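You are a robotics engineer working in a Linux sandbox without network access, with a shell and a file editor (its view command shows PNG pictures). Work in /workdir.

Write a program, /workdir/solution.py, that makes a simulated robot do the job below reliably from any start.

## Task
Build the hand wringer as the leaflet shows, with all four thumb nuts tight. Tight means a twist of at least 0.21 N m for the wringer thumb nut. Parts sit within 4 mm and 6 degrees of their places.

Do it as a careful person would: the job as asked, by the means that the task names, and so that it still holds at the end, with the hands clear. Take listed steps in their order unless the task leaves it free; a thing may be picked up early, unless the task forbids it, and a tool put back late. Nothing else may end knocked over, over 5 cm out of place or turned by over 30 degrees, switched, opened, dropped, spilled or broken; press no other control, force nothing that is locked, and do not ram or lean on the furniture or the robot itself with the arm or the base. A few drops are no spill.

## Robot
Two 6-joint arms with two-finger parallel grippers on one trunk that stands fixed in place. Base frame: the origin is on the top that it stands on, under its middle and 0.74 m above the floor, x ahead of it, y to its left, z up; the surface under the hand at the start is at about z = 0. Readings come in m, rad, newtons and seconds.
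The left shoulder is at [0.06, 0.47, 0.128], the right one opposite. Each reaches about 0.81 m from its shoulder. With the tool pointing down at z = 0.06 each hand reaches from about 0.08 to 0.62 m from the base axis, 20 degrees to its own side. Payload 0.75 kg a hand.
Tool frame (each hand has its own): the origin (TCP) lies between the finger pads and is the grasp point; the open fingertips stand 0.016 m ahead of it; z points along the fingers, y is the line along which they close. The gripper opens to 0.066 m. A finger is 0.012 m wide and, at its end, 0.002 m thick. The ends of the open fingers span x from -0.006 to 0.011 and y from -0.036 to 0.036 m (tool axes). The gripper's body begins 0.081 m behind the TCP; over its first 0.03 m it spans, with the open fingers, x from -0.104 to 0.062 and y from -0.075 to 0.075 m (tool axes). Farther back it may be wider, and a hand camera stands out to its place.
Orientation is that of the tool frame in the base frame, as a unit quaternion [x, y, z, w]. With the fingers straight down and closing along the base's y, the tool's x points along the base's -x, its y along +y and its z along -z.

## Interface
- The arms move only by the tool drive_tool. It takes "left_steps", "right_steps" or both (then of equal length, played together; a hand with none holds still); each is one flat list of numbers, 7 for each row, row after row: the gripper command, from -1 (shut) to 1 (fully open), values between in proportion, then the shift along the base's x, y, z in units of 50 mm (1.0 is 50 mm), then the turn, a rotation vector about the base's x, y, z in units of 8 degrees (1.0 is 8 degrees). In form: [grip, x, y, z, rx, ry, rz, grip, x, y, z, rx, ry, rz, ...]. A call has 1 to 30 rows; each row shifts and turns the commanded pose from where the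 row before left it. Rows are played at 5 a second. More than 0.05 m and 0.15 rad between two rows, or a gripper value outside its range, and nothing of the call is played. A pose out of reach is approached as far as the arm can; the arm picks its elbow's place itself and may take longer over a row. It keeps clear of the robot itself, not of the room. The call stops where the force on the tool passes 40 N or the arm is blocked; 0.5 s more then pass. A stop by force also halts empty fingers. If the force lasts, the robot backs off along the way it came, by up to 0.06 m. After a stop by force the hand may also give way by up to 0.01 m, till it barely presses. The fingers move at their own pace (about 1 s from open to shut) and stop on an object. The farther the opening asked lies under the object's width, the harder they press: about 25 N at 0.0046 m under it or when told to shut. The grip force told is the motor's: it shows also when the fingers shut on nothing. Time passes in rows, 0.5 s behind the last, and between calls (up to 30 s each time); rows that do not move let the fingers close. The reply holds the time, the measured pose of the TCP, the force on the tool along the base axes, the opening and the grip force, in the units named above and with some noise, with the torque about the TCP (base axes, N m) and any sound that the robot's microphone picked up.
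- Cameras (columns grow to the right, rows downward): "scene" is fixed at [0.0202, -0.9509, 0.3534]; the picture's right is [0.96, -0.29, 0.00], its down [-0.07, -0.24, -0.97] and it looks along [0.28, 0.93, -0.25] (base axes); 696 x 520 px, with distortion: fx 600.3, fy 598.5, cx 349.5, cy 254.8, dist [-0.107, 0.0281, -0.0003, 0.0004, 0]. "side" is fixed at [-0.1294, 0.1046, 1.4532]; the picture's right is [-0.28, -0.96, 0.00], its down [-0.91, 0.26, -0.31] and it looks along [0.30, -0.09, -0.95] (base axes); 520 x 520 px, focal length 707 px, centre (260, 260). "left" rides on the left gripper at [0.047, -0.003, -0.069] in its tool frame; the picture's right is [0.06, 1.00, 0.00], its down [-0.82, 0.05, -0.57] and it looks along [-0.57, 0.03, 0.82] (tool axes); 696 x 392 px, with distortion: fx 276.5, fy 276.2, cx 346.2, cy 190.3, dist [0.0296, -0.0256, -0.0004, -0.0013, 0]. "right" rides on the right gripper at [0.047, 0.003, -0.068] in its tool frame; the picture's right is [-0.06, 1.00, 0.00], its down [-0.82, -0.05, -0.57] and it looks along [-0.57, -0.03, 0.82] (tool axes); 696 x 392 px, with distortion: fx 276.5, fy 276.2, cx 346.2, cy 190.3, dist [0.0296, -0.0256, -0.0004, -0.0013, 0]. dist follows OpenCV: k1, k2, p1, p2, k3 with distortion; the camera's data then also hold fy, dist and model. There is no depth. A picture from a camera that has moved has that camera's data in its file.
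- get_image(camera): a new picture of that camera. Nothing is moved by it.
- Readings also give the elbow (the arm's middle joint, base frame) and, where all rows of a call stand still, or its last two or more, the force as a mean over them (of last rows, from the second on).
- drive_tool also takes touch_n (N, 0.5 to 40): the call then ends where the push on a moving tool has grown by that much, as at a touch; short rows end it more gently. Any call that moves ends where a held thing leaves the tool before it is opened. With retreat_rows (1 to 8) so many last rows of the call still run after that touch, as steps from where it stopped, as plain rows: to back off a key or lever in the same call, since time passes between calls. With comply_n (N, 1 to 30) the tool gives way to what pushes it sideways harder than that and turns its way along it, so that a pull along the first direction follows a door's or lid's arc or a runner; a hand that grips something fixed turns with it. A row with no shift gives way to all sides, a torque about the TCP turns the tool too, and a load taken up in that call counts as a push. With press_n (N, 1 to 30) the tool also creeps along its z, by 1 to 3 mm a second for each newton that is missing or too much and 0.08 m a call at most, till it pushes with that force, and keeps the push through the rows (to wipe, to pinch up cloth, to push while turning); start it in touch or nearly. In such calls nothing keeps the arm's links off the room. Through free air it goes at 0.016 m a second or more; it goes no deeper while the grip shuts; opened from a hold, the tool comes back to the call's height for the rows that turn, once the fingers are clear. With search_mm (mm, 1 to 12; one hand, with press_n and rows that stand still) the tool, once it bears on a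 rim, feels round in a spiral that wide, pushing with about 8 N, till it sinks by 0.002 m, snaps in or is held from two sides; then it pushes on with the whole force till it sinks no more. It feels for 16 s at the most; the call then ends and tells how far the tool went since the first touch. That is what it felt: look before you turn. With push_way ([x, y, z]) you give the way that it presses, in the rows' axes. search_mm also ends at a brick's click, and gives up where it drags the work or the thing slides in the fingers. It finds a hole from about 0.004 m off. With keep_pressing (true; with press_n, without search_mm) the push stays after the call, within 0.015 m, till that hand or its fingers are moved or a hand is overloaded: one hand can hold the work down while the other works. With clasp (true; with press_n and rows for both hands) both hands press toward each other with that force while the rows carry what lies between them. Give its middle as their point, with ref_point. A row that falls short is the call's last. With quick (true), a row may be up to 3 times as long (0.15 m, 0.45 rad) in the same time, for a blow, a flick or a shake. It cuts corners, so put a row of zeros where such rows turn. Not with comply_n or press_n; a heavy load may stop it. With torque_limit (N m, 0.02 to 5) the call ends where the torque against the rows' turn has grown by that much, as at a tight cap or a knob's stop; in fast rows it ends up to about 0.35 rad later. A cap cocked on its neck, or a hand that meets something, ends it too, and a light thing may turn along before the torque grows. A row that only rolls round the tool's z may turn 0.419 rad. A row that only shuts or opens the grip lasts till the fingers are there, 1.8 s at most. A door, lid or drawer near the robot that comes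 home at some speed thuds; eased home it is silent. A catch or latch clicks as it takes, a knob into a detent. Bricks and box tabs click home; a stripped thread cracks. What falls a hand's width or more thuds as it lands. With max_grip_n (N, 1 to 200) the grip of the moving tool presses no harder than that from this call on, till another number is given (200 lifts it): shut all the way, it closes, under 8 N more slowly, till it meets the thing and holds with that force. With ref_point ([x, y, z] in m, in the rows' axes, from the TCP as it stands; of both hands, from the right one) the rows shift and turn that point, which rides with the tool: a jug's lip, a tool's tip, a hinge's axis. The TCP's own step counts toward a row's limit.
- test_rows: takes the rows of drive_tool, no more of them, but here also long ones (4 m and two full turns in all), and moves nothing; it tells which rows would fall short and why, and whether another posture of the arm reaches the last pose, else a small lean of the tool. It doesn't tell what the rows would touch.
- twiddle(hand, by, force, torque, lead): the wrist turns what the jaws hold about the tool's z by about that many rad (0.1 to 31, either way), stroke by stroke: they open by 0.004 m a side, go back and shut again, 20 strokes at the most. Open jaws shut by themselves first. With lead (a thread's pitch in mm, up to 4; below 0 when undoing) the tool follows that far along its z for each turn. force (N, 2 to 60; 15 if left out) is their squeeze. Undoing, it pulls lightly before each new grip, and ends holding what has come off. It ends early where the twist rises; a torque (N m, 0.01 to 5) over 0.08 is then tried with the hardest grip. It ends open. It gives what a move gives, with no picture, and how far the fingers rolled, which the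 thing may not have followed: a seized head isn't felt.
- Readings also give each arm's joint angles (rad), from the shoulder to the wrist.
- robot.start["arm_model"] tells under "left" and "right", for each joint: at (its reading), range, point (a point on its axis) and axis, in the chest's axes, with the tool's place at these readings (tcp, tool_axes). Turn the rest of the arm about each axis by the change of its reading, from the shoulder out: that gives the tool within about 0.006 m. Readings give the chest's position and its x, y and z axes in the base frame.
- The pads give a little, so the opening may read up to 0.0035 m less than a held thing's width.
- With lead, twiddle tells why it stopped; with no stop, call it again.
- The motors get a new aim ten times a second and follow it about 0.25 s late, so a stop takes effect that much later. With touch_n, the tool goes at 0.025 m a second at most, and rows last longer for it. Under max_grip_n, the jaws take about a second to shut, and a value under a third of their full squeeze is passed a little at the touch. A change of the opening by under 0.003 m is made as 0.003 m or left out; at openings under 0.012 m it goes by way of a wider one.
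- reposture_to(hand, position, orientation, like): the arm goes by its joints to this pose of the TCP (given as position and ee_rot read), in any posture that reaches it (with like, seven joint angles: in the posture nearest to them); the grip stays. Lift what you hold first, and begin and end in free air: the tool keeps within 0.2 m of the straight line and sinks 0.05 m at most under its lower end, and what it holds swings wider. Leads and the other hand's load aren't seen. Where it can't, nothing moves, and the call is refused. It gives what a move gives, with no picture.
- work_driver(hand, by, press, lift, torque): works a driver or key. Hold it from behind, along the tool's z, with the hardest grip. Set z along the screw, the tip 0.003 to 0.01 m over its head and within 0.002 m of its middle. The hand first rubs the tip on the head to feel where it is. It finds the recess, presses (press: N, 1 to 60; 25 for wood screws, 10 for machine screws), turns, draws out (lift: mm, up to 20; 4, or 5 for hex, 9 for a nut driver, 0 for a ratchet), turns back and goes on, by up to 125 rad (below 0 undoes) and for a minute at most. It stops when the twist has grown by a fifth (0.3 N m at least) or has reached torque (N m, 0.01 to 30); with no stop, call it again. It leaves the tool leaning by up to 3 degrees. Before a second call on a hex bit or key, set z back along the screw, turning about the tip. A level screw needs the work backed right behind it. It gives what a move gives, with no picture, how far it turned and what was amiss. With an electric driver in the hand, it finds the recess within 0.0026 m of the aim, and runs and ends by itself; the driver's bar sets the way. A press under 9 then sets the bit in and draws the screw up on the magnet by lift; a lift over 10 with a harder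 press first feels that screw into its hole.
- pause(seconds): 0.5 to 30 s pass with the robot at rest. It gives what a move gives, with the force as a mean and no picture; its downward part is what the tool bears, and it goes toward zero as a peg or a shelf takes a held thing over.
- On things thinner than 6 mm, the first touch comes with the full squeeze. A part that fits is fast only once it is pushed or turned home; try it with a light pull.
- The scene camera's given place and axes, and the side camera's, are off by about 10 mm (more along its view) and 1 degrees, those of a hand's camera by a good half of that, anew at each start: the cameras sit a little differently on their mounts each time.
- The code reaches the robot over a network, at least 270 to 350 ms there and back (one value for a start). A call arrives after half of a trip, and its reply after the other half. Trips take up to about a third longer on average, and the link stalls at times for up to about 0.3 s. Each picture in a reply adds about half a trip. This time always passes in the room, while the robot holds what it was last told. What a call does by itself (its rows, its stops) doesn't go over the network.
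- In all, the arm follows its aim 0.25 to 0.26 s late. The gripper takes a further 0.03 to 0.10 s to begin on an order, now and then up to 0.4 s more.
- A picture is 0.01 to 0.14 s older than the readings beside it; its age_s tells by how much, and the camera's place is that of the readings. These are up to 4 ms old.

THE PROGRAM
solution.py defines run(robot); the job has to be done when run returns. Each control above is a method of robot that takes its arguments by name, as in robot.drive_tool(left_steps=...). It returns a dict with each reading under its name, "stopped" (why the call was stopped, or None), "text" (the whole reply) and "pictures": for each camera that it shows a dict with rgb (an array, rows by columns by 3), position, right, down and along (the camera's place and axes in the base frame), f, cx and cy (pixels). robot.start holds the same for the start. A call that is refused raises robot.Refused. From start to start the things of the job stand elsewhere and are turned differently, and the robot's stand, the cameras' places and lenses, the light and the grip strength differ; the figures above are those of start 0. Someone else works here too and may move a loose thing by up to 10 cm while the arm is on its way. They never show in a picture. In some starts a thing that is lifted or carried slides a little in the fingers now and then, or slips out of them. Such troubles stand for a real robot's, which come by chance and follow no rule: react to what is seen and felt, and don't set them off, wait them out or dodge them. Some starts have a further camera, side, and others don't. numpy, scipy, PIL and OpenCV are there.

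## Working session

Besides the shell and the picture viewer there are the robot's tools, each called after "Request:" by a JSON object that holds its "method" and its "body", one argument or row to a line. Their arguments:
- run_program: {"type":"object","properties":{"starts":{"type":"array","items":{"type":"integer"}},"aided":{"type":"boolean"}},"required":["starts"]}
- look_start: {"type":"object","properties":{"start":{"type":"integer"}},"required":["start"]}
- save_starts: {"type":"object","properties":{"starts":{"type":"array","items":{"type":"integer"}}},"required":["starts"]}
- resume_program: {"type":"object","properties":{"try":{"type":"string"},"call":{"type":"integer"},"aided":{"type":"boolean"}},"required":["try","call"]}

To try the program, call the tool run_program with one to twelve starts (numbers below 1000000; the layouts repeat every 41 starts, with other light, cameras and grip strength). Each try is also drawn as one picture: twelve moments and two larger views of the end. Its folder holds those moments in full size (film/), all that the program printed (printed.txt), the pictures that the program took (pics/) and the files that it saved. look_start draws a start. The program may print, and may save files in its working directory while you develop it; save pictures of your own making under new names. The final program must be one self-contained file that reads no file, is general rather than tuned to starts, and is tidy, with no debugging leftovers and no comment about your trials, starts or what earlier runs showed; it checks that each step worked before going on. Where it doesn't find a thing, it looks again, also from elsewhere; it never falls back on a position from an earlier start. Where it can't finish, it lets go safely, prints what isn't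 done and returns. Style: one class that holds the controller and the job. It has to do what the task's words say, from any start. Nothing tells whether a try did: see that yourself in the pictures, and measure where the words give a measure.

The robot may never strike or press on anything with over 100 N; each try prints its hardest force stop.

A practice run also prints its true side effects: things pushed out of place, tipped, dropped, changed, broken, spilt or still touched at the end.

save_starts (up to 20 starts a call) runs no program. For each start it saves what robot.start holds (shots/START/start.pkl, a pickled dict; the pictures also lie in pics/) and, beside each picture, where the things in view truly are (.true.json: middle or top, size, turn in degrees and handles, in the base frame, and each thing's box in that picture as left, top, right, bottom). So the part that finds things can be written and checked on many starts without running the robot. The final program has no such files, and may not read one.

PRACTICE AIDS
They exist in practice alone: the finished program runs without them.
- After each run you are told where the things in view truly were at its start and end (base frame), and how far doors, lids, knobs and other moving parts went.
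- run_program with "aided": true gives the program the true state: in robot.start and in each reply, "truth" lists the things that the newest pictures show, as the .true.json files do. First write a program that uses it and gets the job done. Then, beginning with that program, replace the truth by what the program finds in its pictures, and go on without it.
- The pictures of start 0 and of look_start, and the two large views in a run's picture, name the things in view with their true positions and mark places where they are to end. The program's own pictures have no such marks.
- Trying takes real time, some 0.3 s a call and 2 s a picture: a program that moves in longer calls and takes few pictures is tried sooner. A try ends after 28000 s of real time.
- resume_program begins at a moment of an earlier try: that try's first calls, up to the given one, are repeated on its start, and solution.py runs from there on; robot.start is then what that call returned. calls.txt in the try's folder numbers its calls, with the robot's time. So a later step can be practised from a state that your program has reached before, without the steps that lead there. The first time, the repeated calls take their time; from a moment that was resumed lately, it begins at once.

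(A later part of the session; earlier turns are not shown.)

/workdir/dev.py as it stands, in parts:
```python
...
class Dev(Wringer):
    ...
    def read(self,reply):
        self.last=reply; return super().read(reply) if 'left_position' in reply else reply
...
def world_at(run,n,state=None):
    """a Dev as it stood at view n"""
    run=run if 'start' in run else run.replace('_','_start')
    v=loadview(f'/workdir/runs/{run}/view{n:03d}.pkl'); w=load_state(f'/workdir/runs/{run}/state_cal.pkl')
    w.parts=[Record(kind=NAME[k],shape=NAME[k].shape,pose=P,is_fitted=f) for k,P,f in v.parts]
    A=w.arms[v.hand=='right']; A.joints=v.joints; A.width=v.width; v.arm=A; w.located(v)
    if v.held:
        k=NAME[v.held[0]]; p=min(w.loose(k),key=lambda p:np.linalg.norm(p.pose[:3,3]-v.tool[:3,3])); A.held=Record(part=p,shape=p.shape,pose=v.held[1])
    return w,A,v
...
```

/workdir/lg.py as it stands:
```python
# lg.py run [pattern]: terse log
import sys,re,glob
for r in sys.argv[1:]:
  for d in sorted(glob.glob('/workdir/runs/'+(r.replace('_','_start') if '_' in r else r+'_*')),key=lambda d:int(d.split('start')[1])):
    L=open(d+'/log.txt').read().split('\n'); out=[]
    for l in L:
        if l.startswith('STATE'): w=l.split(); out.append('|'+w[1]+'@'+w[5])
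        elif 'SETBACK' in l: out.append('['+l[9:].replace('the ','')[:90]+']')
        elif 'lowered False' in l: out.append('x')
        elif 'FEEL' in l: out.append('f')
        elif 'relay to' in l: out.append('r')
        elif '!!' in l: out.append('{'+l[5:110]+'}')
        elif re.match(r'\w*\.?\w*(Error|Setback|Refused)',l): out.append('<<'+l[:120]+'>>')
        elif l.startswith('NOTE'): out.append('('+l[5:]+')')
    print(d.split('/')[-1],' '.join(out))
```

```bash
cd /workdir; python lg.py 015; grep -A200 "^target" runs/015_start8/log.txt | grep -v "^     " | cut -c1-420 | head -70
```

```text
015_start0 |cal@59 |drip0@216 {#79 stopped in row 8 (right hand): the held thing left the tool; the commanded pose is now the measured o} [right arm was stopped: stopped in row 8 (right hand): held thing left tool; commanded pose] (aside tall) r |drive0@402 |tall0@472 |tall1@533 |pressure0@598 |short0@686 {#269 stopped in row 5 (left hand): the held thing left the tool; the commanded pose is now the measured o} [left arm was stopped: stopped in row 5 (left hand): held thing left tool; commanded pose i] |short1@806 [short bearing block lies otherwise than it seemed] |rubber0@868 x x x x [rubber buffer does not go into its place] r r |rubber1@1219 f x f <<RuntimeError: time up>>
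015_start1 |cal@53 |drip0@161 |drive0@255 [there is no free way for right arm] [there is no free way for right arm] [there is no free way for right arm] [drive roller is not in fingers as it should be] <<vis.Setback: the drive roller is not in the fingers as it should be>> <<RuntimeError: too many setbacks>>
015_start2 |cal@48 |drip0@170 (aside tall) [a straight way is out of left arm's reach] |drive0@281 {#107 stopped in row 5 (left hand): the held thing left the tool; the commanded pose is now the measured o} [left arm was stopped: stopped in row 5 (left hand): held thing left tool; commanded pose i] |tall0@400 r {#164 stopped in row 5 (right hand): the held thing left the tool; the commanded pose is now the measured } [right arm was stopped: stopped in row 5 (right hand): held thing left tool; commanded pose] r f x |tall1@572 [no hand can get at a tall bearing block] [no hand can get at a tall bearing block] [no hand can get at a tall bearing block] [no hand can get at a tall bearing block] <<vis.Setback: no hand can get at a tall bearing block>> <<RuntimeError: too many setbacks>>
015_start3 |cal@55 |drip0@161 |drive0@248 x |tall0@358 r f |tall1@470 |pressure0@540 [pressure roller is not in fingers as it should be] [pressure roller is not in fingers as it should be] [pressure roller is not in fingers as it should be] [pressure roller is not in fingers as it should be] <<vis.Setback: the pressure roller is not in the fingers as it should be>> <<RuntimeError: too many setbacks>>
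015_start5 |cal@53 |drip0@213 [drip pan cannot be put anywhere with this grip] |drive0@373 [there is no free way for right arm] [there is no free way for right arm] [there is no free way for right arm] [there is no free way for right arm] <<vis.Setback: there is no free way for the right arm>> <<RuntimeError: too many setbacks>>
015_start6 |cal@48 |drip0@157 |drive0@246 x |tall0@346 r f x x x f x [tall bearing block does not go into its place] f |tall1@648 x f |pressure0@746 |short0@830 r |short1@925 |rubber0@976 [rubber buffer lies otherwise than it seemed] [rubber buffer is no longer where it was] r |rubber1@1130 [a straight way is out of right arm's reach] [a straight way is out of right arm's reach] {#518 stopped in row 7 (right hand): the force on the tool passed its limit at 40 N (the readings are from} [right arm was stopped: stopped in row 7 (right hand): force on tool passed its limit at 40] <<RuntimeError: time up>>
015_start8 |cal@48 |thumb0@140 <<RuntimeError: nut done>>
015_start9 |cal@54 |drip0@127 |drive0@228 |tall0@302 r |tall1@397 |pressure0@455 x x |short0@601 [short bearing block is no longer where it was] r f x |short1@745 |rubber0@796 x |rubber1@888 x x f x f |rubber2@1011 x x [a straight way is out of right arm's reach] x x x x [rubber buffer does not go into its place] f |rubber3@1285 <<RuntimeError: time up>>
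015_start20 |cal@47 |drip0@118 [there is no free way for right arm] |drive0@265 x x x x [drive roller does not go into its place] |tall0@529 |tall1@594 |pressure0@650 |short0@721 r |short1@814 |rubber0@872 r [a straight way is out of left arm's reach] x |rubber1@1036 f x x x x [rubber buffer does not go into its place] x x x x [rubber buffer does not go into its place] <<RuntimeError: time up>>
015_start23 |cal@48 |thumb0@125 {#87 stopped in row 2 (right hand): the held thing left the tool; the commanded pose is now the measured o} <<RuntimeError: nut done>>
015_start49 |cal@51 |thumb0@125 [thumb nut is no longer where it was] <<RuntimeError: nut done>>
015_start64 |cal@53 |thumb0@155 {#56 stopped in row 5 (right hand): the held thing left the tool; the commanded pose is now the measured o} [right arm was stopped: stopped in row 5 (right hand): held thing left tool; commanded pose] <<RuntimeError: nut done>>
target [-28.1 -99.  155.4] held [-0.9  0.5 13.9] [ 0.02 -0.01 -1.  ] lean 1.0
NUT entry v24 t=179 tool [-28.2 -99.3 193.8] q6 0.04 F [9.9, 10.4, 4.0] M [-0.08, 0.02, 0.04] w26.6 {'centre': [0.395, -0.098, 0.189], 'yaw': 95.0, 'tilt': 0, 'foot_top_z': [0.181, 0.197]}
NUT down 3 miss [-0.7 -0.2  1. ] [-0.   0.1 -0.1] v25 t=181 tool [-28.8 -99.9 191. ] q6 0.04 F [8.6, 10.7, 4.5] M [-0.15, 0.04, -0.07] w26.6 {'centre': [0.394, -0.099, 0.186], 'yaw': 95.0, 'tilt': 1, 'foot_top_z': [0.179, 0.194]}
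NUT down 6 miss [-0.9 -0.2  0.2] [ 0.2 -0.2  0.3] v26 t=183 tool [ -29.1 -100.   187.2] q6 0.04 F [10.2, 10.9, 4.8] M [-0.08, 0.03, -0.05] w26.6 {'centre': [0.394, -0.099, 0.182], 'yaw': 95.0, 'tilt': 0, 'foot_top_z': [0.175, 0.19]}
NUT down 9 miss [-0.4  0.7  0. ] [ 0.2 -0.2  0.3] v27 t=185 tool [-28.6 -99.1 184. ] q6 0.04 F [1.5, 0.5, 2.7] M [-0.04, 0.1, 0.02] w26.6 {'centre': [0.395, -0.098, 0.179], 'yaw': 95.0, 'tilt': 0, 'foot_top_z': [0.172, 0.187]}
TWIDDLE {'by': 3.14, 'lead': 1.25, 'force': 15} 
 t: 215.6
left_position: [0.2573, 0.4307, 0.2996]
left_ee_rot: [0.002, 1.0, 0.0, -0.002]
left_force: [-0.1, 0.6, 0.8]
left_torque: [0.0, 0.02, 0.02]
left_width: 0.0659
left_finger_force: 0.1
left_joint angles: [0.195, -0.487, 0.0, 1.792, 0.002, 1.838, 0.192]
left_elbow: [-0.026, 0.4871, 0.4209]
right_position: [0.3938, -0.1012, 0.1901]
right_ee_rot: [0.898, 0.44, -0.02, -0.004]
right_force: [-7.2, -7.3, 0.0]
right_torque: [0.11, -0.1, 0.0]
right_width: 0.0266
right_finger_force: 12.9
right_joint angles: [0.826, 0.543, 0.0, 0.911, 0.023, 1.721, 3.06]
right_elbow: [0.2, -0.319, 0.3539]
chest position: [0.0001, -0.0001, 0.1282]
chest axes: [[1.0, 0.0, 0.0], [0.0, 1.0, 0.0], [0.0, 0.0, 1.0]]
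fingers rolled: 2.67
strokes: 5
stopped: the arm has no room for the strokes the arm has no room for the strokes
NUT after twiddle v28 t=216 tool [ -28.7 -100.1  179.8] q6 3.06 F [-7.2, -7.3, 0.0] M [0.11, -0.1, 0.0] w26.6 {'centre': [0.395, -0.098, 0.171], 'yaw': -55.0, 'tilt': 0, 'foot_top_z': [0.163, 0.178]}
TWIDDLE {'by': 6.28, 'lead': 1.25, 'force': 15} 
 t: 242.1
left_position: [0.2572, 0.4307, 0.2996]
left_ee_rot: [0.002, 1.0, 0.0, -0.002]
left_force: [0.2, -0.1, 0.0]
left_torque: [-0.01, -0.01, 0.02]
left_width: 0.0659
left_finger_force: 0.3
left_joint angles: [0.195, -0.487, 0.0, 1.792, 0.002, 1.838, 0.192]
left_elbow: [-0.026, 0.4871, 0.4209]
right_position: [0.3932, -0.1024, 0.1905]
right_ee_rot: [0.898, 0.439, -0.022, -0.004]
right_force: [1.7, 2.6, 0.8]
right_torque: [0.0, 0.08, 0.1]
right_width: 0.0266
right_finger_force: 13.6
right_joint angles: [0.826, 0.543, 0.0, 0.909, 0.023, 1.728, 3.061]
right_elbow: [0.2, -0.319, 0.3539]
chest position: [0.0001, -0.0001, 0.1282]
chest axes: [[1.0, 0.0, 0.0], [0.0, 1.0, 0.0], [0.0, 0.0, 1.0]]
fingers rolled: 0.052
strokes: 3
stopped: the arm has no room for the strokes the arm has no room for the strokes
NUT after twiddle v29 t=242 tool [ -29.3 -101.4  180.3] q6 3.06 F [1.7, 2.6, 0.8] M [0.0, 0.08, 0.1] w26.6 {'centre': [0.395, -0.098, 0.171], 'yaw': -55.0, 'tilt': 0, 'foot_top_z': [0.163, 0.178]}
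TWIDDLE {'by': 20, 'lead': 1.25, 'force': 15, 'torque': 0.3} 
 t: 268.6
left_position: [0.2572, 0.4307, 0.2996]
left_ee_rot: [0.002, 1.0, 0.0, -0.002]
left_force: [0.7, -0.3, -0.2]
left_torque: [-0.02, -0.04, -0.02]
left_width: 0.0659
left_finger_force: 0.0
left_joint angles: [0.195, -0.487, 0.0, 1.792, 0.002, 1.838, 0.192]
left_elbow: [-0.026, 0.4871, 0.4209]
right_position: [0.3916, -0.1043, 0.1907]
right_ee_rot: [0.899, 0.438, -0.03, -0.01]
right_force: [2.9, 4.1, 1.2]
right_torque: [-0.05, 0.06, 0.0]
right_width: 0.0266
right_finger_force: 13.5
right_joint angles: [0.819, 0.539, 0.0, 0.913, 0.04, 1.737, 3.058]
```

```bash
cd /workdir; for s in 8 23 49 64; do echo == $s; grep -E "^(target|NUT|TWIDDLE|fingers|strokes|stopped|twist|spin|  !!|sound|.*[Ss]ound)" runs/015_start$s/log.txt | sed -e "s/'foot_top_z.*//; s/'centre': //; s/'//g" | cut -c1-190 | awk 'NR<60'; done
```

```text
== 8
target [-28.1 -99.  155.4] held [-0.9  0.5 13.9] [ 0.02 -0.01 -1.  ] lean 1.0
NUT entry v24 t=179 tool [-28.2 -99.3 193.8] q6 0.04 F [9.9, 10.4, 4.0] M [-0.08, 0.02, 0.04] w26.6 {[0.395, -0.098, 0.189], yaw: 95.0, tilt: 0, 
NUT down 3 miss [-0.7 -0.2  1. ] [-0.   0.1 -0.1] v25 t=181 tool [-28.8 -99.9 191. ] q6 0.04 F [8.6, 10.7, 4.5] M [-0.15, 0.04, -0.07] w26.6 {[0.394, -0.099, 0.186], yaw: 95.0, tilt: 1, 
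NUT down 6 miss [-0.9 -0.2  0.2] [ 0.2 -0.2  0.3] v26 t=183 tool [ -29.1 -100.   187.2] q6 0.04 F [10.2, 10.9, 4.8] M [-0.08, 0.03, -0.05] w26.6 {[0.394, -0.099, 0.182], yaw: 95.0, tilt: 0, 
NUT down 9 miss [-0.4  0.7  0. ] [ 0.2 -0.2  0.3] v27 t=185 tool [-28.6 -99.1 184. ] q6 0.04 F [1.5, 0.5, 2.7] M [-0.04, 0.1, 0.02] w26.6 {[0.395, -0.098, 0.179], yaw: 95.0, tilt: 0, 
TWIDDLE {by: 3.14, lead: 1.25, force: 15} 
fingers rolled: 2.67
strokes: 5
stopped: the arm has no room for the strokes the arm has no room for the strokes
NUT after twiddle v28 t=216 tool [ -28.7 -100.1  179.8] q6 3.06 F [-7.2, -7.3, 0.0] M [0.11, -0.1, 0.0] w26.6 {[0.395, -0.098, 0.171], yaw: -55.0, tilt: 0, 
TWIDDLE {by: 6.28, lead: 1.25, force: 15} 
fingers rolled: 0.052
strokes: 3
stopped: the arm has no room for the strokes the arm has no room for the strokes
NUT after twiddle v29 t=242 tool [ -29.3 -101.4  180.3] q6 3.06 F [1.7, 2.6, 0.8] M [0.0, 0.08, 0.1] w26.6 {[0.395, -0.098, 0.171], yaw: -55.0, tilt: 0, 
TWIDDLE {by: 20, lead: 1.25, force: 15, torque: 0.3} 
fingers rolled: 0.052
strokes: 3
stopped: the arm has no room for the strokes the arm has no room for the strokes
NUT after twiddle v30 t=269 tool [ -31.  -103.3  180.4] q6 3.06 F [2.9, 4.1, 1.2] M [-0.05, 0.06, 0.0] w26.6 {[0.395, -0.098, 0.171], yaw: -54.0, tilt: 0, 
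TWIDDLE {by: 20, lead: 1.25, force: 15, torque: 0.3} 
fingers rolled: 0.052
strokes: 3
stopped: the arm has no room for the strokes the arm has no room for the strokes
NUT after twiddle v31 t=301 tool [ -30.8 -103.7  180.8] q6 3.06 F [7.3, 8.3, 6.8] M [-0.19, 0.04, 0.04] w26.6 {[0.395, -0.098, 0.171], yaw: -54.0, tilt: 0, 
TWIDDLE {by: 20, lead: 1.25, force: 15, torque: 0.3} 
fingers rolled: 0.052
strokes: 3
stopped: the arm has no room for the strokes the arm has no room for the strokes
NUT after twiddle v32 t=327 tool [ -32.  -105.3  181.4] q6 3.06 F [7.7, 8.1, 5.7] M [-0.15, 0.0, 0.01] w26.6 {[0.395, -0.098, 0.171], yaw: -54.0, tilt: 0, 
TWIDDLE {by: 20, lead: 1.25, force: 15, torque: 0.3} 
fingers rolled: 0.052
strokes: 3
stopped: the arm has no room for the strokes the arm has no room for the strokes
NUT after twiddle v33 t=353 tool [ -33.7 -107.2  181.3] q6 3.06 F [-3.8, -3.6, 0.1] M [0.1, -0.16, 0.04] w26.6 {[0.395, -0.099, 0.171], yaw: -54.0, tilt: 0, 
TWIDDLE {by: 20, lead: 1.25, force: 15, torque: 0.3} 
stopped: the force on the tool changed by as much as was asked; the commanded pose is now the measured one
fingers rolled: 0.017
strokes: 1 the force on the tool changed by as much as was asked; the commanded pose is now the measured one
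NUT after twiddle v34 t=394 tool [ -30.4 -107.   222.5] q6 3.06 F [-4.8, -4.8, -5.5] M [0.02, -0.1, -0.07] w65.6 {[0.395, -0.098, 0.171], yaw: -44.0, tilt: 0, 
== 23
target [-28.6 -99.1 154.4] held [ 0.8  0.2 16.9] [-0.14  0.02 -0.99] lean 8.3
NUT entry v23 t=163 tool [ -28.9 -101.8  195.4] q6 0.06 F [8.5, 8.3, 2.3] M [-0.07, 0.0, -0.08] w26.3 {[0.395, -0.099, 0.187], yaw: -150.0, tilt: 2, 
NUT down 3 miss [-0.2  0.  -2.7] [-0.   0.4  0.1] v24 t=164 tool [ -29.3 -100.6  189.1] q6 0.06 F [-3.0, -4.7, -0.9] M [0.02, -0.01, 0.07] w26.3 {[0.395, -0.098, 0.181], yaw: -150.0, tilt: 2
NUT down 6 miss [ 0.5  0.2 -2.2] [-0.  0. -0.] v25 t=166 tool [ -28.7 -100.4  186.6] q6 0.06 F [8.9, 8.7, 2.4] M [-0.06, 0.11, 0.1] w26.3 {[0.395, -0.098, 0.179], yaw: -150.0, tilt: 2, 
NUT down 9 miss [ 0.5  0.3 -0.4] [ 0.  -0.1 -0. ] v26 t=168 tool [ -28.7 -100.3  185.4] q6 0.06 F [6.1, 7.9, 2.6] M [-0.09, 0.16, 0.06] w26.3 {[0.395, -0.098, 0.178], yaw: -150.0, tilt: 2, 
spin spare 0.56
NUT stroke 0 v27 t=174 tool [-30.3 -97.5 183.5] q6 1.62 F [-5.5, -8.3, -4.7] M [0.14, -0.02, 0.09] w26.3 {[0.394, -0.099, 0.176], yaw: 124.0, tilt: 2, 
spin spare 0.51
NUT back 0 v28 t=182 tool [ -26.  -100.8  183. ] q6 -1.48 F [-8.3, -7.6, -3.0] M [0.03, -0.13, -0.07] w34.2 {[0.395, -0.098, 0.171], yaw: 124.0, tilt: 0, 
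spin spare 0.54
NUT stroke 1 v29 t=190 tool [-30.8 -96.3 182.3] q6 1.62 F [-0.5, -0.8, 0.4] M [0.03, 0.07, 0.11] w26.6 {[0.395, -0.098, 0.17], yaw: -53.0, tilt: 0, 
spin spare 0.50
NUT back 1 v30 t=197 tool [ -25.6 -103.   180.8] q6 -1.48 F [-7.2, -7.0, -4.2] M [0.08, -0.03, -0.1] w34.6 {[0.395, -0.098, 0.17], yaw: -53.0, tilt: 0, 
spin spare 0.53
NUT stroke 2 v31 t=205 tool [-32.1 -95.5 180.2] q6 1.62 F [-4.5, -7.5, 0.2] M [0.18, -0.09, 0.14] w26.6 {[0.395, -0.098, 0.169], yaw: 135.0, tilt: 0, 
spin spare 0.50
NUT back 2 v32 t=213 tool [ -23.8 -104.4  180.8] q6 -1.49 F [-8.6, -8.1, -4.7] M [0.08, -0.02, -0.06] w34.6 {[0.395, -0.098, 0.169], yaw: 135.0, tilt: 0, 
spin spare 0.53
NUT stroke 3 v33 t=221 tool [-35.3 -93.1 180.1] q6 1.62 F [-3.8, -5.7, -1.8] M [0.21, -0.14, 0.18] w24.8 {[0.395, -0.098, 0.169], yaw: -32.0, tilt: 0, 
spin spare 0.49
  !! #87 stopped in row 2 (right hand): the held thing left the tool; the commanded pose is now the measured one []
spin spare 0.52
NUT stroke 4 v34 t=237 tool [ -39.2 -108.   180.8] q6 1.64 F [-15.1, -21.8, 0.7] M [-0.16, 0.06, 0.04] w0.0 {[0.395, -0.098, 0.169], yaw: 22.0, tilt: 0, 
spin spare 0.48
spin spare 0.51
NUT stroke 5 v35 t=253 tool [-43.7 -97.5 183.6] q6 1.66 F [-5.8, -9.0, -4.3] M [0.12, -0.01, 0.1] w0.0 {[0.395, -0.098, 0.169], yaw: -73.0, tilt: 0, 
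spin spare 0.48
spin spare 0.50
NUT stroke 6 v36 t=269 tool [-44.5 -98.9 187.1] q6 1.67 F [-6.2, -8.4, -4.4] M [0.06, -0.11, 0.1] w0.0 {[0.395, -0.098, 0.169], yaw: -73.0, tilt: 0, 
spin spare 0.46
spin spare 0.48
NUT stroke 7 v37 t=285 tool [ -45.3 -100.2  191.8] q6 1.69 F [-5.1, -7.1, -3.1] M [-0.11, 0.09, 0.09] w0.0 {[0.395, -0.098, 0.169], yaw: -73.0, tilt: 0, 
spin spare 0.45
spin spare 0.46
NUT stroke 8 v38 t=301 tool [ -46.9 -103.   194.9] q6 1.71 F [-6.5, -9.4, -3.7] M [0.03, -0.03, 0.1] w0.0 {[0.395, -0.098, 0.169], yaw: -73.0, tilt: 0, 
spin spare 0.43
spin spare 0.44
NUT stroke 9 v39 t=317 tool [ -47.7 -104.   197.5] q6 1.72 F [-7.5, -9.3, -4.2] M [0.06, -0.07, 0.09] w0.0 {[0.395, -0.098, 0.169], yaw: -73.0, tilt: 0, 
spin spare 0.42
spin spare 0.43
NUT stroke 10 v40 t=333 tool [ -47.3 -102.7  200.1] q6 1.74 F [-5.7, -8.8, -3.5] M [-0.01, -0.06, 0.09] w0.0 {[0.395, -0.098, 0.169], yaw: -73.0, tilt: 0, 
spin spare 0.40
spin spare 0.40
NUT stroke 11 v41 t=349 tool [ -48.3 -104.1  201.5] q6 1.76 F [-7.1, -9.3, -3.1] M [0.07, -0.11, 0.06] w0.0 {[0.395, -0.098, 0.169], yaw: -73.0, tilt: 0, 
spin spare 0.38
spin spare 0.37
NUT stroke 12 v42 t=366 tool [ -50.  -104.8  207.1] q6 1.78 F [0.1, -0.6, -0.7] M [-0.1, 0.0, 0.05] w0.0 {[0.395, -0.098, 0.169], yaw: -73.0, tilt: 0, 
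spin spare 0.30
spin spare 0.30
NUT stroke 13 v43 t=382 tool [ -51.  -103.6  212.5] q6 1.81 F [9.5, 9.7, 4.3] M [-0.11, 0.0, 0.1] w0.0 {[0.395, -0.098, 0.169], yaw: -73.0, tilt: 0, 
spin spare 0.23
TWIDDLE {by: 20, lead: 1.25, force: 15, torque: 0.3} 
fingers rolled: 0.0
strokes: 0
stopped: the jaws are shut, and hold nothing the jaws are shut, and hold nothing
NUT after twiddle v44 t=395 tool [   1.  -103.7  215.9] q6 -1.21 F [8.9, 10.8, 4.6] M [-0.08, 0.05, -0.05] w0.0 {[0.395, -0.098, 0.169], yaw: -73.0, tilt: 0, 
TWIDDLE {by: 20, lead: 1.25, force: 15, torque: 0.3} 
fingers rolled: 0.0
strokes: 0
== 49
target [ 28.6 -98.1 154.8] held [ 0.3 -0.8 11.4] [ 0.24  0.02 -0.97] lean 14.0
NUT entry v28 t=188 tool [ 25.5 -97.5 190.2] q6 -2.08 F [11.5, 13.3, 4.3] M [-0.11, 0.04, 0.04] w26.7 {[0.451, -0.098, 0.188], yaw: -159.0, tilt: 1, 
NUT down 3 miss [-1.6  0.2  1.2] [-0.   0.3  0.2] v29 t=190 tool [ 23.9 -97.7 187.5] q6 -2.08 F [2.3, 1.9, -1.4] M [-0.01, -0.09, 0.11] w26.7 {[0.449, -0.098, 0.185], yaw: -159.0, tilt: 2, 
NUT down 6 miss [ 1.1 -1.3  4.5] [ 0.2  0.1 -0.1] v30 t=192 tool [ 26.6 -99.3 187.8] q6 -2.08 F [7.1, 7.9, 3.1] M [-0.12, 0.04, -0.01] w26.7 {[0.452, -0.1, 0.185], yaw: -159.0, tilt: 2, 
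NUT down 9 miss [ 1.9 -0.9  4.8] [ 0.3 -0.1 -0. ] v31 t=195 tool [ 27.4 -98.9 185.1] q6 -2.08 F [11.0, 10.8, 5.8] M [0.01, 0.16, 0.08] w26.7 {[0.453, -0.099, 0.183], yaw: -159.0, tilt: 1, 
TWIDDLE {by: 3.14, lead: 1.25, force: 15} 
fingers rolled: 3.142
strokes: 2 None
NUT after twiddle v32 t=204 tool [ 21.5 -98.  184.8] q6 1.07 F [8.2, 7.7, 4.4] M [-0.12, 0.0, -0.04] w42.2 {[0.334, -0.188, 0.023], yaw: 31.0, tilt: 90, 
TWIDDLE {by: 6.28, lead: 1.25, force: 15} 
fingers rolled: 0.0
strokes: 0
stopped: the jaws are shut, and hold nothing the jaws are shut, and hold nothing
NUT after twiddle v33 t=209 tool [ 21.2 -98.5 184.9] q6 1.07 F [-1.3, -2.0, -2.8] M [0.02, -0.06, 0.04] w0.0 {[0.334, -0.188, 0.023], yaw: 31.0, tilt: 90, 
TWIDDLE {by: 20, lead: 1.25, force: 15, torque: 0.3} 
fingers rolled: 0.0
strokes: 0
stopped: the jaws are shut, and hold nothing the jaws are shut, and hold nothing
NUT after twiddle v34 t=212 tool [ 21.2 -98.4 185.3] q6 1.07 F [-0.5, -1.5, -1.5] M [0.01, -0.07, 0.02] w0.0 {[0.334, -0.188, 0.023], yaw: 31.0, tilt: 90, 
TWIDDLE {by: 20, lead: 1.25, force: 15, torque: 0.3} 
fingers rolled: 0.0
strokes: 0
stopped: the jaws are shut, and hold nothing the jaws are shut, and hold nothing
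NUT after twiddle v35 t=215 tool [ 21.2 -98.4 185.7] q6 1.07 F [-0.8, -1.4, -1.4] M [0.01, -0.04, 0.02] w0.0 {[0.334, -0.188, 0.023], yaw: 31.0, tilt: 90, 
TWIDDLE {by: 20, lead: 1.25, force: 15, torque: 0.3} 
fingers rolled: 0.0
strokes: 0
stopped: the jaws are shut, and hold nothing the jaws are shut, and hold nothing
NUT after twiddle v36 t=218 tool [ 21.1 -98.3 186. ] q6 1.07 F [-0.8, -1.1, -2.2] M [0.05, -0.04, 0.0] w0.0 {[0.334, -0.188, 0.023], yaw: 31.0, tilt: 90, 
TWIDDLE {by: 20, lead: 1.25, force: 15, torque: 0.3} 
fingers rolled: 0.0
strokes: 0
stopped: the jaws are shut, and hold nothing the jaws are shut, and hold nothing
NUT after twiddle v37 t=221 tool [ 21.1 -98.2 186.2] q6 1.07 F [0.5, -0.2, -0.9] M [0.0, -0.06, 0.03] w0.0 {[0.334, -0.188, 0.023], yaw: 31.0, tilt: 90, 
TWIDDLE {by: 20, lead: 1.25, force: 15, torque: 0.3} 
fingers rolled: 0.0
strokes: 0
stopped: the jaws are shut, and hold nothing the jaws are shut, and hold nothing
NUT after twiddle v38 t=224 tool [ 21.1 -98.2 186.4] q6 1.07 F [-0.5, 0.2, -1.8] M [-0.01, -0.03, 0.0] w0.0 {[0.334, -0.188, 0.023], yaw: 31.0, tilt: 90, 
== 64
  !! #56 stopped in row 5 (right hand): the held thing left the tool; the commanded pose is now the measured one []
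target [ 27.8 -97.7 154.4] held [-1.1 -0.6 12.4] [ 0.26  0.01 -0.96] lean 15.2
NUT entry v32 t=232 tool [ 28.7 -99.4 190.8] q6 2.01 F [10.2, 7.9, 1.8] M [-0.01, 0.12, -0.05] w26.4 {[0.451, -0.097, 0.186], yaw: 150.0, tilt: 3, 
NUT down 3 miss [0.4 0.8 0.9] [-0.1  0.   0. ] v33 t=233 tool [ 29.1 -98.8 188.2] q6 2.01 F [11.7, 10.4, 3.2] M [-0.04, 0.12, -0.1] w26.4 {[0.451, -0.097, 0.183], yaw: 150.0, tilt: 3, 
NUT down 6 miss [0.9 0.7 3.8] [ 0.1 -0.4 -0.1] v34 t=235 tool [ 29.5 -99.  188.1] q6 2.01 F [10.9, 8.5, 5.4] M [-0.06, 0.16, 0.01] w26.4 {[0.452, -0.097, 0.183], yaw: 150.0, tilt: 3, 
NUT down 9 miss [-0.1 -0.   3.4] [ 0.3 -0.6 -0. ] v35 t=238 tool [ 28.5 -99.8 184.7] q6 2.00 F [8.3, 6.8, 4.0] M [-0.11, 0.08, -0.06] w26.4 {[0.451, -0.098, 0.18], yaw: 150.0, tilt: 4, 
spin spare 0.43
NUT stroke 0 v36 t=241 tool [ 27.4 -99.2 182.9] q6 2.64 F [8.7, 8.3, 3.6] M [-0.12, 0.16, 0.09] w26.4 {[0.451, -0.098, 0.178], yaw: 115.0, tilt: 3, 
spin spare 0.17
NUT back 0 v37 t=247 tool [ 28.7 -98.1 182.6] q6 1.46 F [-10.4, -7.5, -4.0] M [-0.06, 0.03, -0.1] w34.3 {[0.451, -0.098, 0.171], yaw: 115.0, tilt: 0, 
spin spare 0.30
NUT stroke 1 v38 t=254 tool [ 27.7 -98.1 182.7] q6 2.64 F [10.7, 9.5, 3.3] M [-0.06, 0.09, 0.1] w26.6 {[0.451, -0.098, 0.17], yaw: 49.0, tilt: 0, 
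spin spare 0.20
NUT back 1 v39 t=260 tool [ 30.3 -97.2 180.4] q6 1.45 F [-8.9, -6.1, -3.8] M [-0.04, -0.03, -0.11] w34.6 {[0.451, -0.098, 0.17], yaw: 49.0, tilt: 0, 
spin spare 0.32
NUT stroke 2 v40 t=267 tool [ 27.7 -98.2 180.4] q6 2.64 F [10.7, 9.5, 3.6] M [-0.06, 0.11, 0.13] w26.9 {[0.451, -0.098, 0.17], yaw: -15.0, tilt: 0, 
spin spare 0.24
NUT back 2 v41 t=273 tool [ 30.  -98.4 179.1] q6 1.45 F [-1.8, -1.5, 0.5] M [-0.12, 0.05, -0.06] w34.8 {[0.451, -0.098, 0.17], yaw: -15.0, tilt: 0, 
spin spare 0.35
NUT stroke 3 v42 t=280 tool [ 27.2 -99.3 179. ] q6 2.65 F [10.4, 8.7, 2.9] M [0.01, 0.28, 0.1] w27.4 {[0.451, -0.098, 0.17], yaw: -84.0, tilt: 0, 
spin spare 0.29
spin spare 0.40
NUT stroke 4 v43 t=292 tool [ 26.9 -99.2 175.5] q6 2.66 F [6.6, 5.9, -0.3] M [0.08, 0.16, 0.12] w26.9 {[0.451, -0.098, 0.17], yaw: -153.0, tilt: 0, 
spin spare 0.32
spin spare 0.39
NUT stroke 5 v44 t=304 tool [  26.4 -100.8  172.5] q6 2.67 F [7.8, 6.8, 0.2] M [0.06, 0.29, 0.1] w27.1 {[0.451, -0.098, 0.17], yaw: 142.0, tilt: 0, 
spin spare 0.37
spin spare 0.38
NUT stroke 6 v45 t=316 tool [  26.7 -100.3  169.5] q6 2.69 F [9.8, 8.3, 3.3] M [-0.05, 0.2, 0.08] w27.6 {[0.451, -0.098, 0.169], yaw: 75.0, tilt: 0, 
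spin spare 0.42
spin spare 0.37
NUT stroke 7 v46 t=329 tool [  26.4 -100.3  166.4] q6 2.70 F [10.0, 9.0, 2.0] M [-0.01, 0.25, 0.09] w27.6 {[0.451, -0.098, 0.169], yaw: 6.0, tilt: 0, 
spin spare 0.46
spin spare 0.35
NUT stroke 8 v47 t=342 tool [  26.6 -100.6  163.7] q6 2.72 F [9.4, 8.5, 1.6] M [0.01, 0.19, 0.11] w26.9 {[0.451, -0.098, 0.169], yaw: -63.0, tilt: 0, 
spin spare 0.50
spin spare 0.33
NUT stroke 9 v48 t=354 tool [  27.  -101.   160.8] q6 2.73 F [10.1, 8.9, 1.3] M [-0.01, 0.11, 0.09] w25.4 {[0.451, -0.098, 0.169], yaw: -130.0, tilt: 0, 
spin spare 0.52
spin spare 0.32
NUT stroke 10 v49 t=366 tool [  27.  -101.8  157.3] q6 2.74 F [7.4, 5.8, -3.2] M [0.09, 0.17, 0.07] w25.0 {[0.451, -0.098, 0.168], yaw: 163.0, tilt: 0, 
spin spare 0.50
spin spare 0.30
NUT stroke 11 v50 t=378 tool [  26.5 -103.5  154.6] q6 2.77 F [8.1, 7.0, 0.0] M [0.14, 0.12, 0.1] w24.7 {[0.451, -0.098, 0.168], yaw: 94.0, tilt: 0, 
spin spare 0.49
spin spare 0.28
NUT stroke 12 v51 t=390 tool [  26.7 -103.8  151.6] q6 2.80 F [10.2, 9.9, 0.7] M [0.01, 0.32, 0.05] w24.0 {[0.451, -0.098, 0.168], yaw: 24.0, tilt: 0, 
spin spare 0.47
spin spare 0.25
NUT stroke 13 v52 t=402 tool [  26.7 -106.   148.7] q6 2.82 F [7.5, 7.3, -1.3] M [0.0, 0.23, 0.1] w23.0 {[0.451, -0.098, 0.168], yaw: -43.0, tilt: 0, 
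spin spare 0.44
TWIDDLE {by: 20, lead: 1.25, force: 15, torque: 0.3} 
fingers rolled: 0.454
strokes: 2
stopped: the grip shut on nothing the grip shut on nothing
NUT after twiddle v53 t=450 tool [ 26.9 -95.1 129.8] q6 3.06 F [1.1, 2.2, -2.0] M [-0.47, -0.34, -0.06] w29.5 {[0.453, -0.098, 0.167], yaw: -82.0, tilt: 0, 
TWIDDLE {by: 20, lead: 1.25, force: 15, torque: 0.3} 
fingers rolled: 0.0
strokes: 0
```

```bash
cd /workdir; cat > lx.py <<'EOF'
# lx.py run_start from_pattern n [-a]: log excerpt without motion lines
import sys,re
d='/workdir/runs/'+sys.argv[1].replace('_','_start'); L=open(d+'/log.txt').read().split('\n')
i=[k for k,l in enumerate(L) if re.search(sys.argv[2],l)][0]; n=int(sys.argv[3]); al='-a' in sys.argv
b=[int(a[2:]) for a in sys.argv if a.startswith('-b')]
L2=[(k,l) for k,l in enumerate(L) if al or not l.startswith('     ')]; j=[m for m,(k,l) in enumerate(L2) if k>=i][0]
for k,l in L2[max(0,j-(b[0] if b else 0)):j+n]: print(re.sub(r' +',' ',l).replace('[ ','[').replace(' ]',']')[:170])
EOF
python lx.py 015_0 '#79 st' 4 -a -b12; echo; python lx.py 015_0 '#269 st' 3 -a -b10; echo; python lx.py 015_2 '#107 st' 3 -a -b10;echo; python lx.py 015_2 '#164 st' 3 -a -b10; echo;  python lx.py 015_64 '#56 st' 3 -a -b10
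```

```text
 r t=230 #70 n10 err [-1.2 1. -1.7] [3. 3.9 -0.5 0.1 -2.1 -1.2] [-0.5 -5.3 -0.5] w66.0 
 view 32
 examine v32 drip pan True 0.73 [-2.4 -0.9 -1.5] [0. -0. 0.]
 r t=236 #72 n13 err [1.1 0.3 0.2] [-1.6 1.7 -3.6 -0.8 2. -2.9] [-0.9 -6.3 0.5] w14.6 
 view 33
 confirm v33 drip pan True 0.23 [0. 0. 0.] [0. 0. 0.]
 r t=239 #74 n7 err [-0.7 -0.3 -1.] [-0.5 1. 2. 4.8 -1.1 -4.9] [0.9 2. 2.9] w14.6 
 r t=240 #75 n3 err [-0.5 -0. 0.1] [0.2 -1.3 2.1 2.3 -2. -2.5] [-0.1 -0.4 3.] w14.6 
 r open 0.0 -> w2.0 f25.4
 r t=244 #77 n4 err [-0.2 0.1 1.4] [2. -1.6 -2.2 -4.3 3.5 1.6] [0.7 0.1 -4.6] w2.0 
 view 34
 grip v34r 0.43 share 0.29 [-0. -0.1 -0.] [0.9 0.3 0.7] T[2.9 -0.3 0.8] t0
 !! #79 stopped in row 8 (right hand): the held thing left the tool; the commanded pose is now the measured one []
 SETBACK the right arm was stopped: stopped in row 8 (right hand): the held thing left the tool; the commanded pose is now the measured one
 r open 0.0 -> w0.0 f17.2
 r open 9.0 -> w9.9 f0.1

 plan short bearing block left cost 1.71 [232.5 -158.6 18.7] up [-0. 0. 1.] lean 23 w20 cpu 0.6
 l t=705 #262 n39 err [0.9 -0.9 -0.3] [1.4 5.6 -9.6 -1.8 4.8 -2.] [-3.4 13.4 -1.4] w32.0 
 view 80
 examine v80 short bearing block True 0.98 [0.3 -0.2 1.] [0. -0. 0.2]
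 l t=709 #264 n7 err [0.3 -0.5 0.] [1. 2.1 -3.9 -2.8 1.1 3.] [-4.5 15.5 -1.1] w32.0 
 l t=710 #265 n3 err [-0.2 1.7 -0.2] [1.4 -3.4 5.6 -4. 3.2 5.] [-3.8 13.8 0.9] w32.0 
 l open 0.0 -> w19.0 f24.3
 l t=714 #267 n4 err [0.1 0.8 -0.1] [0.4 -4.7 9.7 0.6 -6.3 -1.7] [-1.1 0.4 -4.3] w19.0 
 view 81
 grip v81l 0.88 share 0.63 [-1.4 -1.3 -0.3] [-0.6 -0.8 0.3] T[2.1 -1.1 -1.2] t1
 !! #269 stopped in row 5 (left hand): the held thing left the tool; the commanded pose is now the measured one []
 SETBACK the left arm was stopped: stopped in row 5 (left hand): the held thing left the tool; the commanded pose is now the measured one
 l open 0.0 -> w0.0 f19.1

 l open 66.0 -> w66.0 f0.0
 view 36
 examine v36 drive roller True 0.64 [1.8 0. -1.6] [0.9 0. 0.1]
 l t=301 #101 n8 err [0.2 -1.4 0.4] [-2.9 2. -3.8 -1.7 2. -3.9] [0.5 -1.5 3.5] w52.0 
 view 37
 confirm v37 drive roller True 0.29 [0. 0. 0.] [0. 0. 0.]
 l t=304 #103 n7 err [-0.2 1. -0.5] [4.5 -0.7 3.2 -3.5 -1.8 -0.5] [1.5 -0.2 3.6] w52.0 
 l t=307 #104 n6 err [0.2 -0.6 0.6] [-2.7 -1.9 -0.2 2.2 -1.7 0.3] [1.3 -0.4 2.1] w52.0 
 l t=309 #105 n4 err [0.2 -0.7 -0.6] [-3.9 0.5 1.3 3.3 -5.8 -2.8] [1.1 -1.1 2.9] w52.0 
 l open 0.0 -> w39.0 f20.7
 !! #107 stopped in row 5 (left hand): the held thing left the tool; the commanded pose is now the measured one []
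 SETBACK the left arm was stopped: stopped in row 5 (left hand): the held thing left the tool; the commanded pose is now the measured one
 l open 0.0 -> w0.0 f15.8

 r t=430 #157 n13 err [-0. 0.3 -0.7] [1.5 10. -15.4 -2.6 13.3 -2.4] [-14.3 -5.6 -2.4] w32.0 
 view 54
 examine v54 tall bearing block True 0.75 [-0.7 -0.4 -0.5] [0.9 4.2 0.3]
 r t=433 #159 n7 err [-0.1 0.7 0.8] [-0.7 -6.4 8.9 5.3 -8.8 0.] [15.5 6.5 0.] w32.0 
 r t=435 #160 n4 err [0.2 -0.8 0.1] [0.1 0.3 -0.9 -4.2 1.8 0.8] [-2.4 -1.5 1.] w32.0 
 r open 0.0 -> w19.3 f20.6
 r t=438 #162 n4 err [-0.1 -0.1 -0.4] [0.2 3. -4. -0.6 3.9 -2.5] [-0.1 -1.2 -4.8] w19.3 
 view 55
 grip v55r 0.66 share 0.77 [0.2 -0.2 -0.7] [0.1 0.1 0.1] T[-7.6 0.5 -0.2] t11
 relay to [242.3 -10.4 29.3] up [0. 0. 1.] lean 0
 !! #164 stopped in row 5 (right hand): the held thing left the tool; the commanded pose is now the measured one []
 SETBACK the right arm was stopped: stopped in row 5 (right hand): the held thing left the tool; the commanded pose is now the measured one
 r open 0.0 -> w0.0 f16.7

 view 23
 found tall bearing block [490. -319.7 29.3] up [-0. -0. 1.]
STATE thumb0 call 50 t 155 cpu 59
 plan thumb nut right cost 0.67 [195. -205.8 17.1] up [-0.02 0.09 1.] lean 11 w28 cpu 0.6
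 r t=164 #51 n25 err [-0.6 -0.1 -1.6] [1.7 4. 1.3 -0. -1.3 -1.1] [0.7 0.9 2.8] w38.9 
 view 24
 examine v24 thumb nut True 0.88 [-1.1 -0.3 -0.6] [-4.9 -1.6 0.]
 r t=168 #53 n7 err [-0.7 -0. 0.7] [2. -2.5 0.7 0. 1.5 2.8] [0.3 -0.2 2.9] w38.9 
 r t=170 #54 n4 err [-0.2 -0.6 -0.8] [0.3 2.7 0.3 -0.8 1.3 4.4] [-0.4 2.3 1.8] w38.9 
 r open 0.0 -> w26.6 f22.5
 !! #56 stopped in row 5 (right hand): the held thing left the tool; the commanded pose is now the measured one []
 SETBACK the right arm was stopped: stopped in row 5 (right hand): the held thing left the tool; the commanded pose is now the measured one
 r open 0.0 -> w0.0 f17.0
```

```bash
cd /workdir; python lx.py 015_1 'STATE drive0' 22; echo; python lx.py 015_5 'STATE drip0' 34; echo; python lx.py 015_20 'STATE drip0' 60
```

```text
STATE drive0 call 86 t 255 cpu 82
 plan drive roller left cost 1.40 [331.1 288.8 51.6] up [0.13 -0.02 0.99] lean 18 w40 cpu 0.3
 examine v33 drive roller True 0.63 [-0.1 -0.4 -0.9] [1.1 0. 0.3]
 confirm v34 drive roller True 0.43 [0. 0. 0.] [0. 0. 0.]
 grip v35l 0.40 share 0.57 [-0.3 0.4 -0.7] [-0.1 1.3 -0.5] T[-2.9 2.1 -0.7] t10
 grip v36l 0.58 share 0.57 [0. 1. 0.1] [-0. -0.7 -0.] T[-3.1 1.3 0.1] t49
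 aim v36 [-0.6 1.4 -0.5] [0. -0.1 0.] lean 33 off [1.2 -0.6 -4.3]
 SETBACK there is no free way for the right arm
 found drive roller [331.4 289.4 51.8] up [0.09 -0.02 1.]
 plan drive roller left cost 1.40 [331.4 289.4 51.8] up [0.09 -0.02 1.] lean 17 w40 cpu 0.3
 examine v41 drive roller True 0.64 [-0.5 -0.6 -1.1] [1.1 0. 0.3]
 confirm v42 drive roller True 0.46 [0. 0. 0.] [0. 0. 0.]
 grip v43l 0.42 share 0.57 [0. 1. 0.] [-0.1 -0.3 -0.4] T[-2.9 1.9 -0.7] t11
 grip v44l 0.55 share 0.58 [0. 0.9 0.] [0.1 0.3 0.4] T[-3.1 1.4 -0.6] t14
 aim v44 [-0.6 0.1 -1.1] [-0. -0. -0.] lean 33 off [-0.8 -0.7 -4.7]
 SETBACK there is no free way for the right arm
 found drive roller [332.3 289. 51.2] up [0.08 -0.02 1.]
 plan drive roller left cost 1.40 [332.3 289. 51.2] up [0.08 -0.02 1.] lean 17 w40 cpu 0.3
 examine v49 drive roller True 0.65 [-0.4 0.4 -0.4] [1.3 0. 0.4]
 confirm v50 drive roller True 0.46 [0. 0. 0.] [0. 0. 0.]
 grip v51l 0.41 share 0.58 [-0. 1.2 -0.] [-0.1 0.1 -0.3] T[-2.6 0.8 0.4] t11
 grip v52l 0.64 share 0.57 [-0. 0.6 -0.] [0.1 0.4 0.4] T[-3.4 0.8 0.7] t16

STATE drip0 call 71 t 213 cpu 82
 plan drip pan right cost 1.87 [185.8 8.5 17.7] up [0.04 -0.06 1.] lean 5 w3 cpu 5.8
 examine v33 drip pan True 0.55 [1.9 2.2 0.5] [2.1 3.5 3.]
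 confirm v34 drip pan True 0.30 [0. 0. 0.] [0. 0. 0.]
 grip v35r 0.38 share 0.36 [0.4 1. 0.5] [0.2 4.2 -0.] T[-2.2 1.2 -3.9] t2
 SETBACK the drip pan cannot be put anywhere with this grip
 found drip pan [185.6 10.5 18.7] up [-0. 0. 1.]
 plan drip pan right cost 1.92 [185.6 10.5 18.7] up [-0. 0. 1.] lean 8 w3 cpu 7.4
 examine v40 drip pan True 0.71 [-0.7 2.2 0.9] [0.7 -6.9 0.3]
 confirm v41 drip pan True 0.44 [0. 0. 0.] [0. 0. 0.]
 grip v42r 0.39 share 0.36 [-0. 1.1 -0.1] [0.5 -0.3 0.1] T[-1.3 0.9 -0.9] t7
 grip v43r 0.43 share 0.37 [-0. -0.1 -0.1] [0.6 -0.2 -0.1] T[-1.8 1. -0.6] t1
 aim v43 [-0.7 -0.7 0.] [0.1 0. -0.] lean 8 off [-1.3 -31.4 16.3]
 grip v44l 0.37 share 0.67 same T[-1.2 0.9 -0.5] t0
 grip v45l 0.53 share 0.72 [1. -0.1 0.] [-0.2 -0. -0.8] T[-2.5 1.3 -1.7] t1
 entry [-0.2 -0.3 -1.2] [0.2 -0.1 -0.]
 grip v46l 0.47 share 0.68 [0.7 -0.9 -0.1] [-0.6 0.1 -0.2] T[-2.8 2.6 0.2] t1
 grip v47l 0.47 share 0.51 [0.3 -0.1 0.6] [-0. 0.7 -0.3] T[-2.2 2.3 0.4] t1
 lowered True [0.8 -0.6 1.5] [-0.8 -0. 0.4]
 inplace v48 True 0.51 share 0.87 [-0.3 0.3 0.8] [0.3 -0.2 -0.8] T[-2.1 1. -0.1] t0
STATE drive0 call 130 t 373 cpu 108
 plan drive roller left cost 1.30 [327.2 288.8 50.7] up [-0. 0. 1.] lean 7 w40 cpu 0.2
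 examine v49 drive roller True 0.74 [1. 0.5 -1.] [-0. 0. -0.1]
 confirm v50 drive roller True 0.55 [0. 0. 0.] [0. 0. 0.]
 grip v51l 0.28 share 0.59 [-0.2 0.4 -0.8] [-0.1 1.4 -0.8] T[1.3 0.5 1.2] t12
 grip v52l 0.29 share 0.60 [-0. 0.4 -0.] [-0. 0.2 -0.3] T[-1.1 0.5 0.2] t42
 aim v52 [0.8 1.4 0.3] [0. -0.1 0.] lean 31 off [0.1 -2.5 -5.6]
 SETBACK there is no free way for the right arm
 found drive roller [327.6 287.5 50.2] up [0. -0. 1.]
 plan drive roller left cost 1.30 [327.6 287.5 50.2] up [0. -0. 1.] lean 8 w40 cpu 0.3
 examine v57 drive roller True 0.76 [1.5 -0.4 0.2] [-0. -0. -0.1]
 confirm v58 drive roller True 0.35 [0. 0. 0.] [0. 0. 0.]
 grip v59l 0.35 share 0.59 [-0.2 0.9 -0.8] [-0.1 1.5 -0.6] T[0.2 1.9 0.] t11
 grip v60l 0.47 share 0.59 [-0. 1.2 -0.] [0. -0.6 0.2] T[-2.2 1.4 -1.3] t41

STATE drip0 call 42 t 118 cpu 59
 plan drip pan left cost 1.91 [224.3 48.3 18.] up [-0. 0. 1.] lean 8 w3 cpu 7.4
 examine v20 drip pan True 0.69 [-0.1 -0.9 0.2] [-0.1 -0.1 0.2]
 confirm v21 drip pan True 0.26 [0. 0. 0.] [0. 0. 0.]
 grip v22l 0.47 share 0.28 [-0. -1.1 -0.1] [-0.1 -0.1 0.5] T[0.8 -0.4 -0.3] t0
 grip v23l 0.43 share 0.29 same T[0.5 0.7 -0.1] t0
 aim v23 [-0.2 -0.8 0.] [-0. 0. -0.] lean 8 off [1.4 -0.7 -1.2]
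 SETBACK there is no free way for the right arm
 found drip pan [220.2 49.2 19.4] up [-0. -0. 1.]
 plan drip pan left cost 1.91 [220.2 49.2 19.4] up [-0. -0. 1.] lean 8 w3 cpu 5.8
 examine v28 drip pan True 0.69 [0.5 0. -0.1] [-1.3 -1.2 -0.1]
 confirm v29 drip pan True 0.33 [0. 0. 0.] [0. 0. 0.]
 grip v30l 0.31 share 0.28 [0. -0.2 -0.] [-0.5 -0.5 -1.] T[-0.1 -2.2 -3.1] t2
 grip v31l 0.35 share 0.30 [1. 1.1 1.2] [0.2 9.4 -0.3] T[-1.4 -2.9 -1.6] t3
 aim v31 [-0.2 -0.7 -0.2] [0. 0. -0.] lean 17 off [0.4 -1.7 -1.2]
 grip v32r 0.35 share 0.66 [0.4 0.2 3.] [-0.2 -4.8 0.] T[-1.2 -3. 0.9] t7
 grip v33r 0.51 share 0.75 [-1.3 0.5 -2.] [0. -0.8 0.1] T[-2.1 -1.8 -0.1] t2
 entry [-0.3 -0.4 0.1] [-0. -0.1 -0.1]
 grip v34r 0.52 share 0.73 same T[-2.4 -1.9 0.2] t1
 grip v35r 0.37 share 0.59 same T[-2. -1.2 0.2] t1
 lowered True [1.2 0.1 0.9] [-0.2 0.1 0.4]
 inplace v36 True 0.40 share 0.87 [-0.1 -0.8 0.5] [-0.1 -0.6 0.4] T[-1. -1.9 -0.1] t0
STATE drive0 call 100 t 265 cpu 84
 plan drive roller left cost 1.18 [328.9 291.3 49.2] up [-0. 0. 1.] lean 7 w40 cpu 0.3
 examine v37 drive roller True 0.67 [-0.4 1.2 1.2] [-0.7 0. -0.2]
 confirm v38 drive roller True 0.53 [0. 0. 0.] [0. 0. 0.]
 grip v39l 0.42 share 0.59 [-0. -0.7 -0.] [0. 0.2 0.1] T[-0.9 -3.1 -0.2] t11
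 grip v40l 0.50 share 0.59 [-0.1 -0.2 -0.5] [-0. 0.2 -0.1] T[0.3 -1.9 -0.7] t41
 aim v40 [0.1 0.1 0.6] [-0. 0. -0.1] lean 31 off [-2.3 -19.1 -5.6]
 grip v41r 0.70 share 0.48 [-1.3 0.2 -1.1] [0. 0.2 0.2] T[-0. -1.5 -1.3] t41
 grip v42r 0.73 share 0.63 [-0.6 -0.2 -1.7] [-0.1 0.4 -0.4] T[2. -0.9 -2.9] t41
 entry [-0.6 0.6 -2.] [0.2 -0. -0.4]
 grip v43r 0.73 share 0.60 [0.1 0.4 -0.7] [0. 0.7 0.1] T[2.3 -0.5 -3.] t42
 lowered False [-1.4 -1.5 3.2] [0.5 -0.2 0.3]
 grip v44l 0.38 share 0.58 [0. 0.5 0.] [0. -0.1 0.2] T[1.6 -2. -3.2] t41
 aim v44 [-0.3 0.3 0.7] [-0. -0. -0.] lean 31 off [-1.6 -15.9 -0.1]
 grip v45r 0.70 share 0.48 [0.2 -0.8 1.1] [-0.1 0.9 -0.4] T[0.5 -1.1 -2.1] t42
 grip v46r 0.70 share 0.63 [-0.5 -0.5 -1.2] [0. -0.6 0.3] T[2.8 -1. -2.7] t42
 entry [-0.2 0.4 0.6] [-0. -0.1 -0.]
 grip v47r 0.68 share 0.59 [0.3 0.6 -0.5] [-0. 1.4 -0.2] T[2.7 -0.6 -2.6] t42
 lowered False [-1.5 -0.6 3.9] [0.9 -0.2 0.5]
 grip v48l 0.31 share 0.57 same T[1.8 -2.4 -2.7] t41
 aim v48 [-0.2 0.3 0.4] [0. 0. -0.1] lean 32 off [-1.7 -15.6 0.5]
 grip v49r 0.72 share 0.48 [0. -0.7 1.4] [-0. 0.9 -0.2] T[0.9 -2.1 -1.] t41
 grip v50r 0.72 share 0.64 [-0.6 -0.2 -1.3] [0.1 -0.6 0.3] T[2.5 -0.5 -2.] t41
 entry [1.2 0.6 -0.8] [0. -0.2 0.2]
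 grip v51r 0.73 share 0.60 [-0.3 0.2 -1.2] [0.1 1.5 0.3] T[3.3 -0.5 -2.7] t42
 lowered False [-2.1 -1.7 4.4] [1.1 -0.4 0.3]
 grip v52l 0.40 share 0.58 [-0.5 0.3 -1.] [-0. 2.6 -0.1] T[2.6 -1.3 -3.1] t41
 aim v52 [-0.5 0.6 0.8] [-0. -0. -0.1] lean 33 off [0.7 -0.8 -0.6]
 grip v53r 0.73 share 0.55 [0.9 -0.6 2.1] [-0.1 -2.1 -0.4] T[1.7 -1.3 -2.1] t42
 grip v54r 0.73 share 0.64 [-0.3 0.2 -1.5] [0.1 -0.4 0.4] T[3.6 -0.7 -3.3] t41
 entry [0.4 0.9 0.7] [0. -0. 0.3]
 grip v55r 0.71 share 0.60 [0.3 0.9 -0.8] [0. 0.6 0.2] T[3.4 -0.8 -4.1] t41
 lowered False [-2. -1.6 4.1] [0.3 -0.1 0.3]
 SETBACK the drive roller does not go into its place
 found drive roller [328.9 292.4 49.3] up [-0. -0. 1.]
 plan drive roller left cost 1.18 [328.9 292.4 49.3] up [-0. -0. 1.] lean 8 w40 cpu 0.3
 examine v60 drive roller True 0.67 [-0.1 0.3 0.7] [-0.6 0. -0.]
 confirm v61 drive roller True 0.52 [0. 0. 0.] [0. 0. 0.]
```

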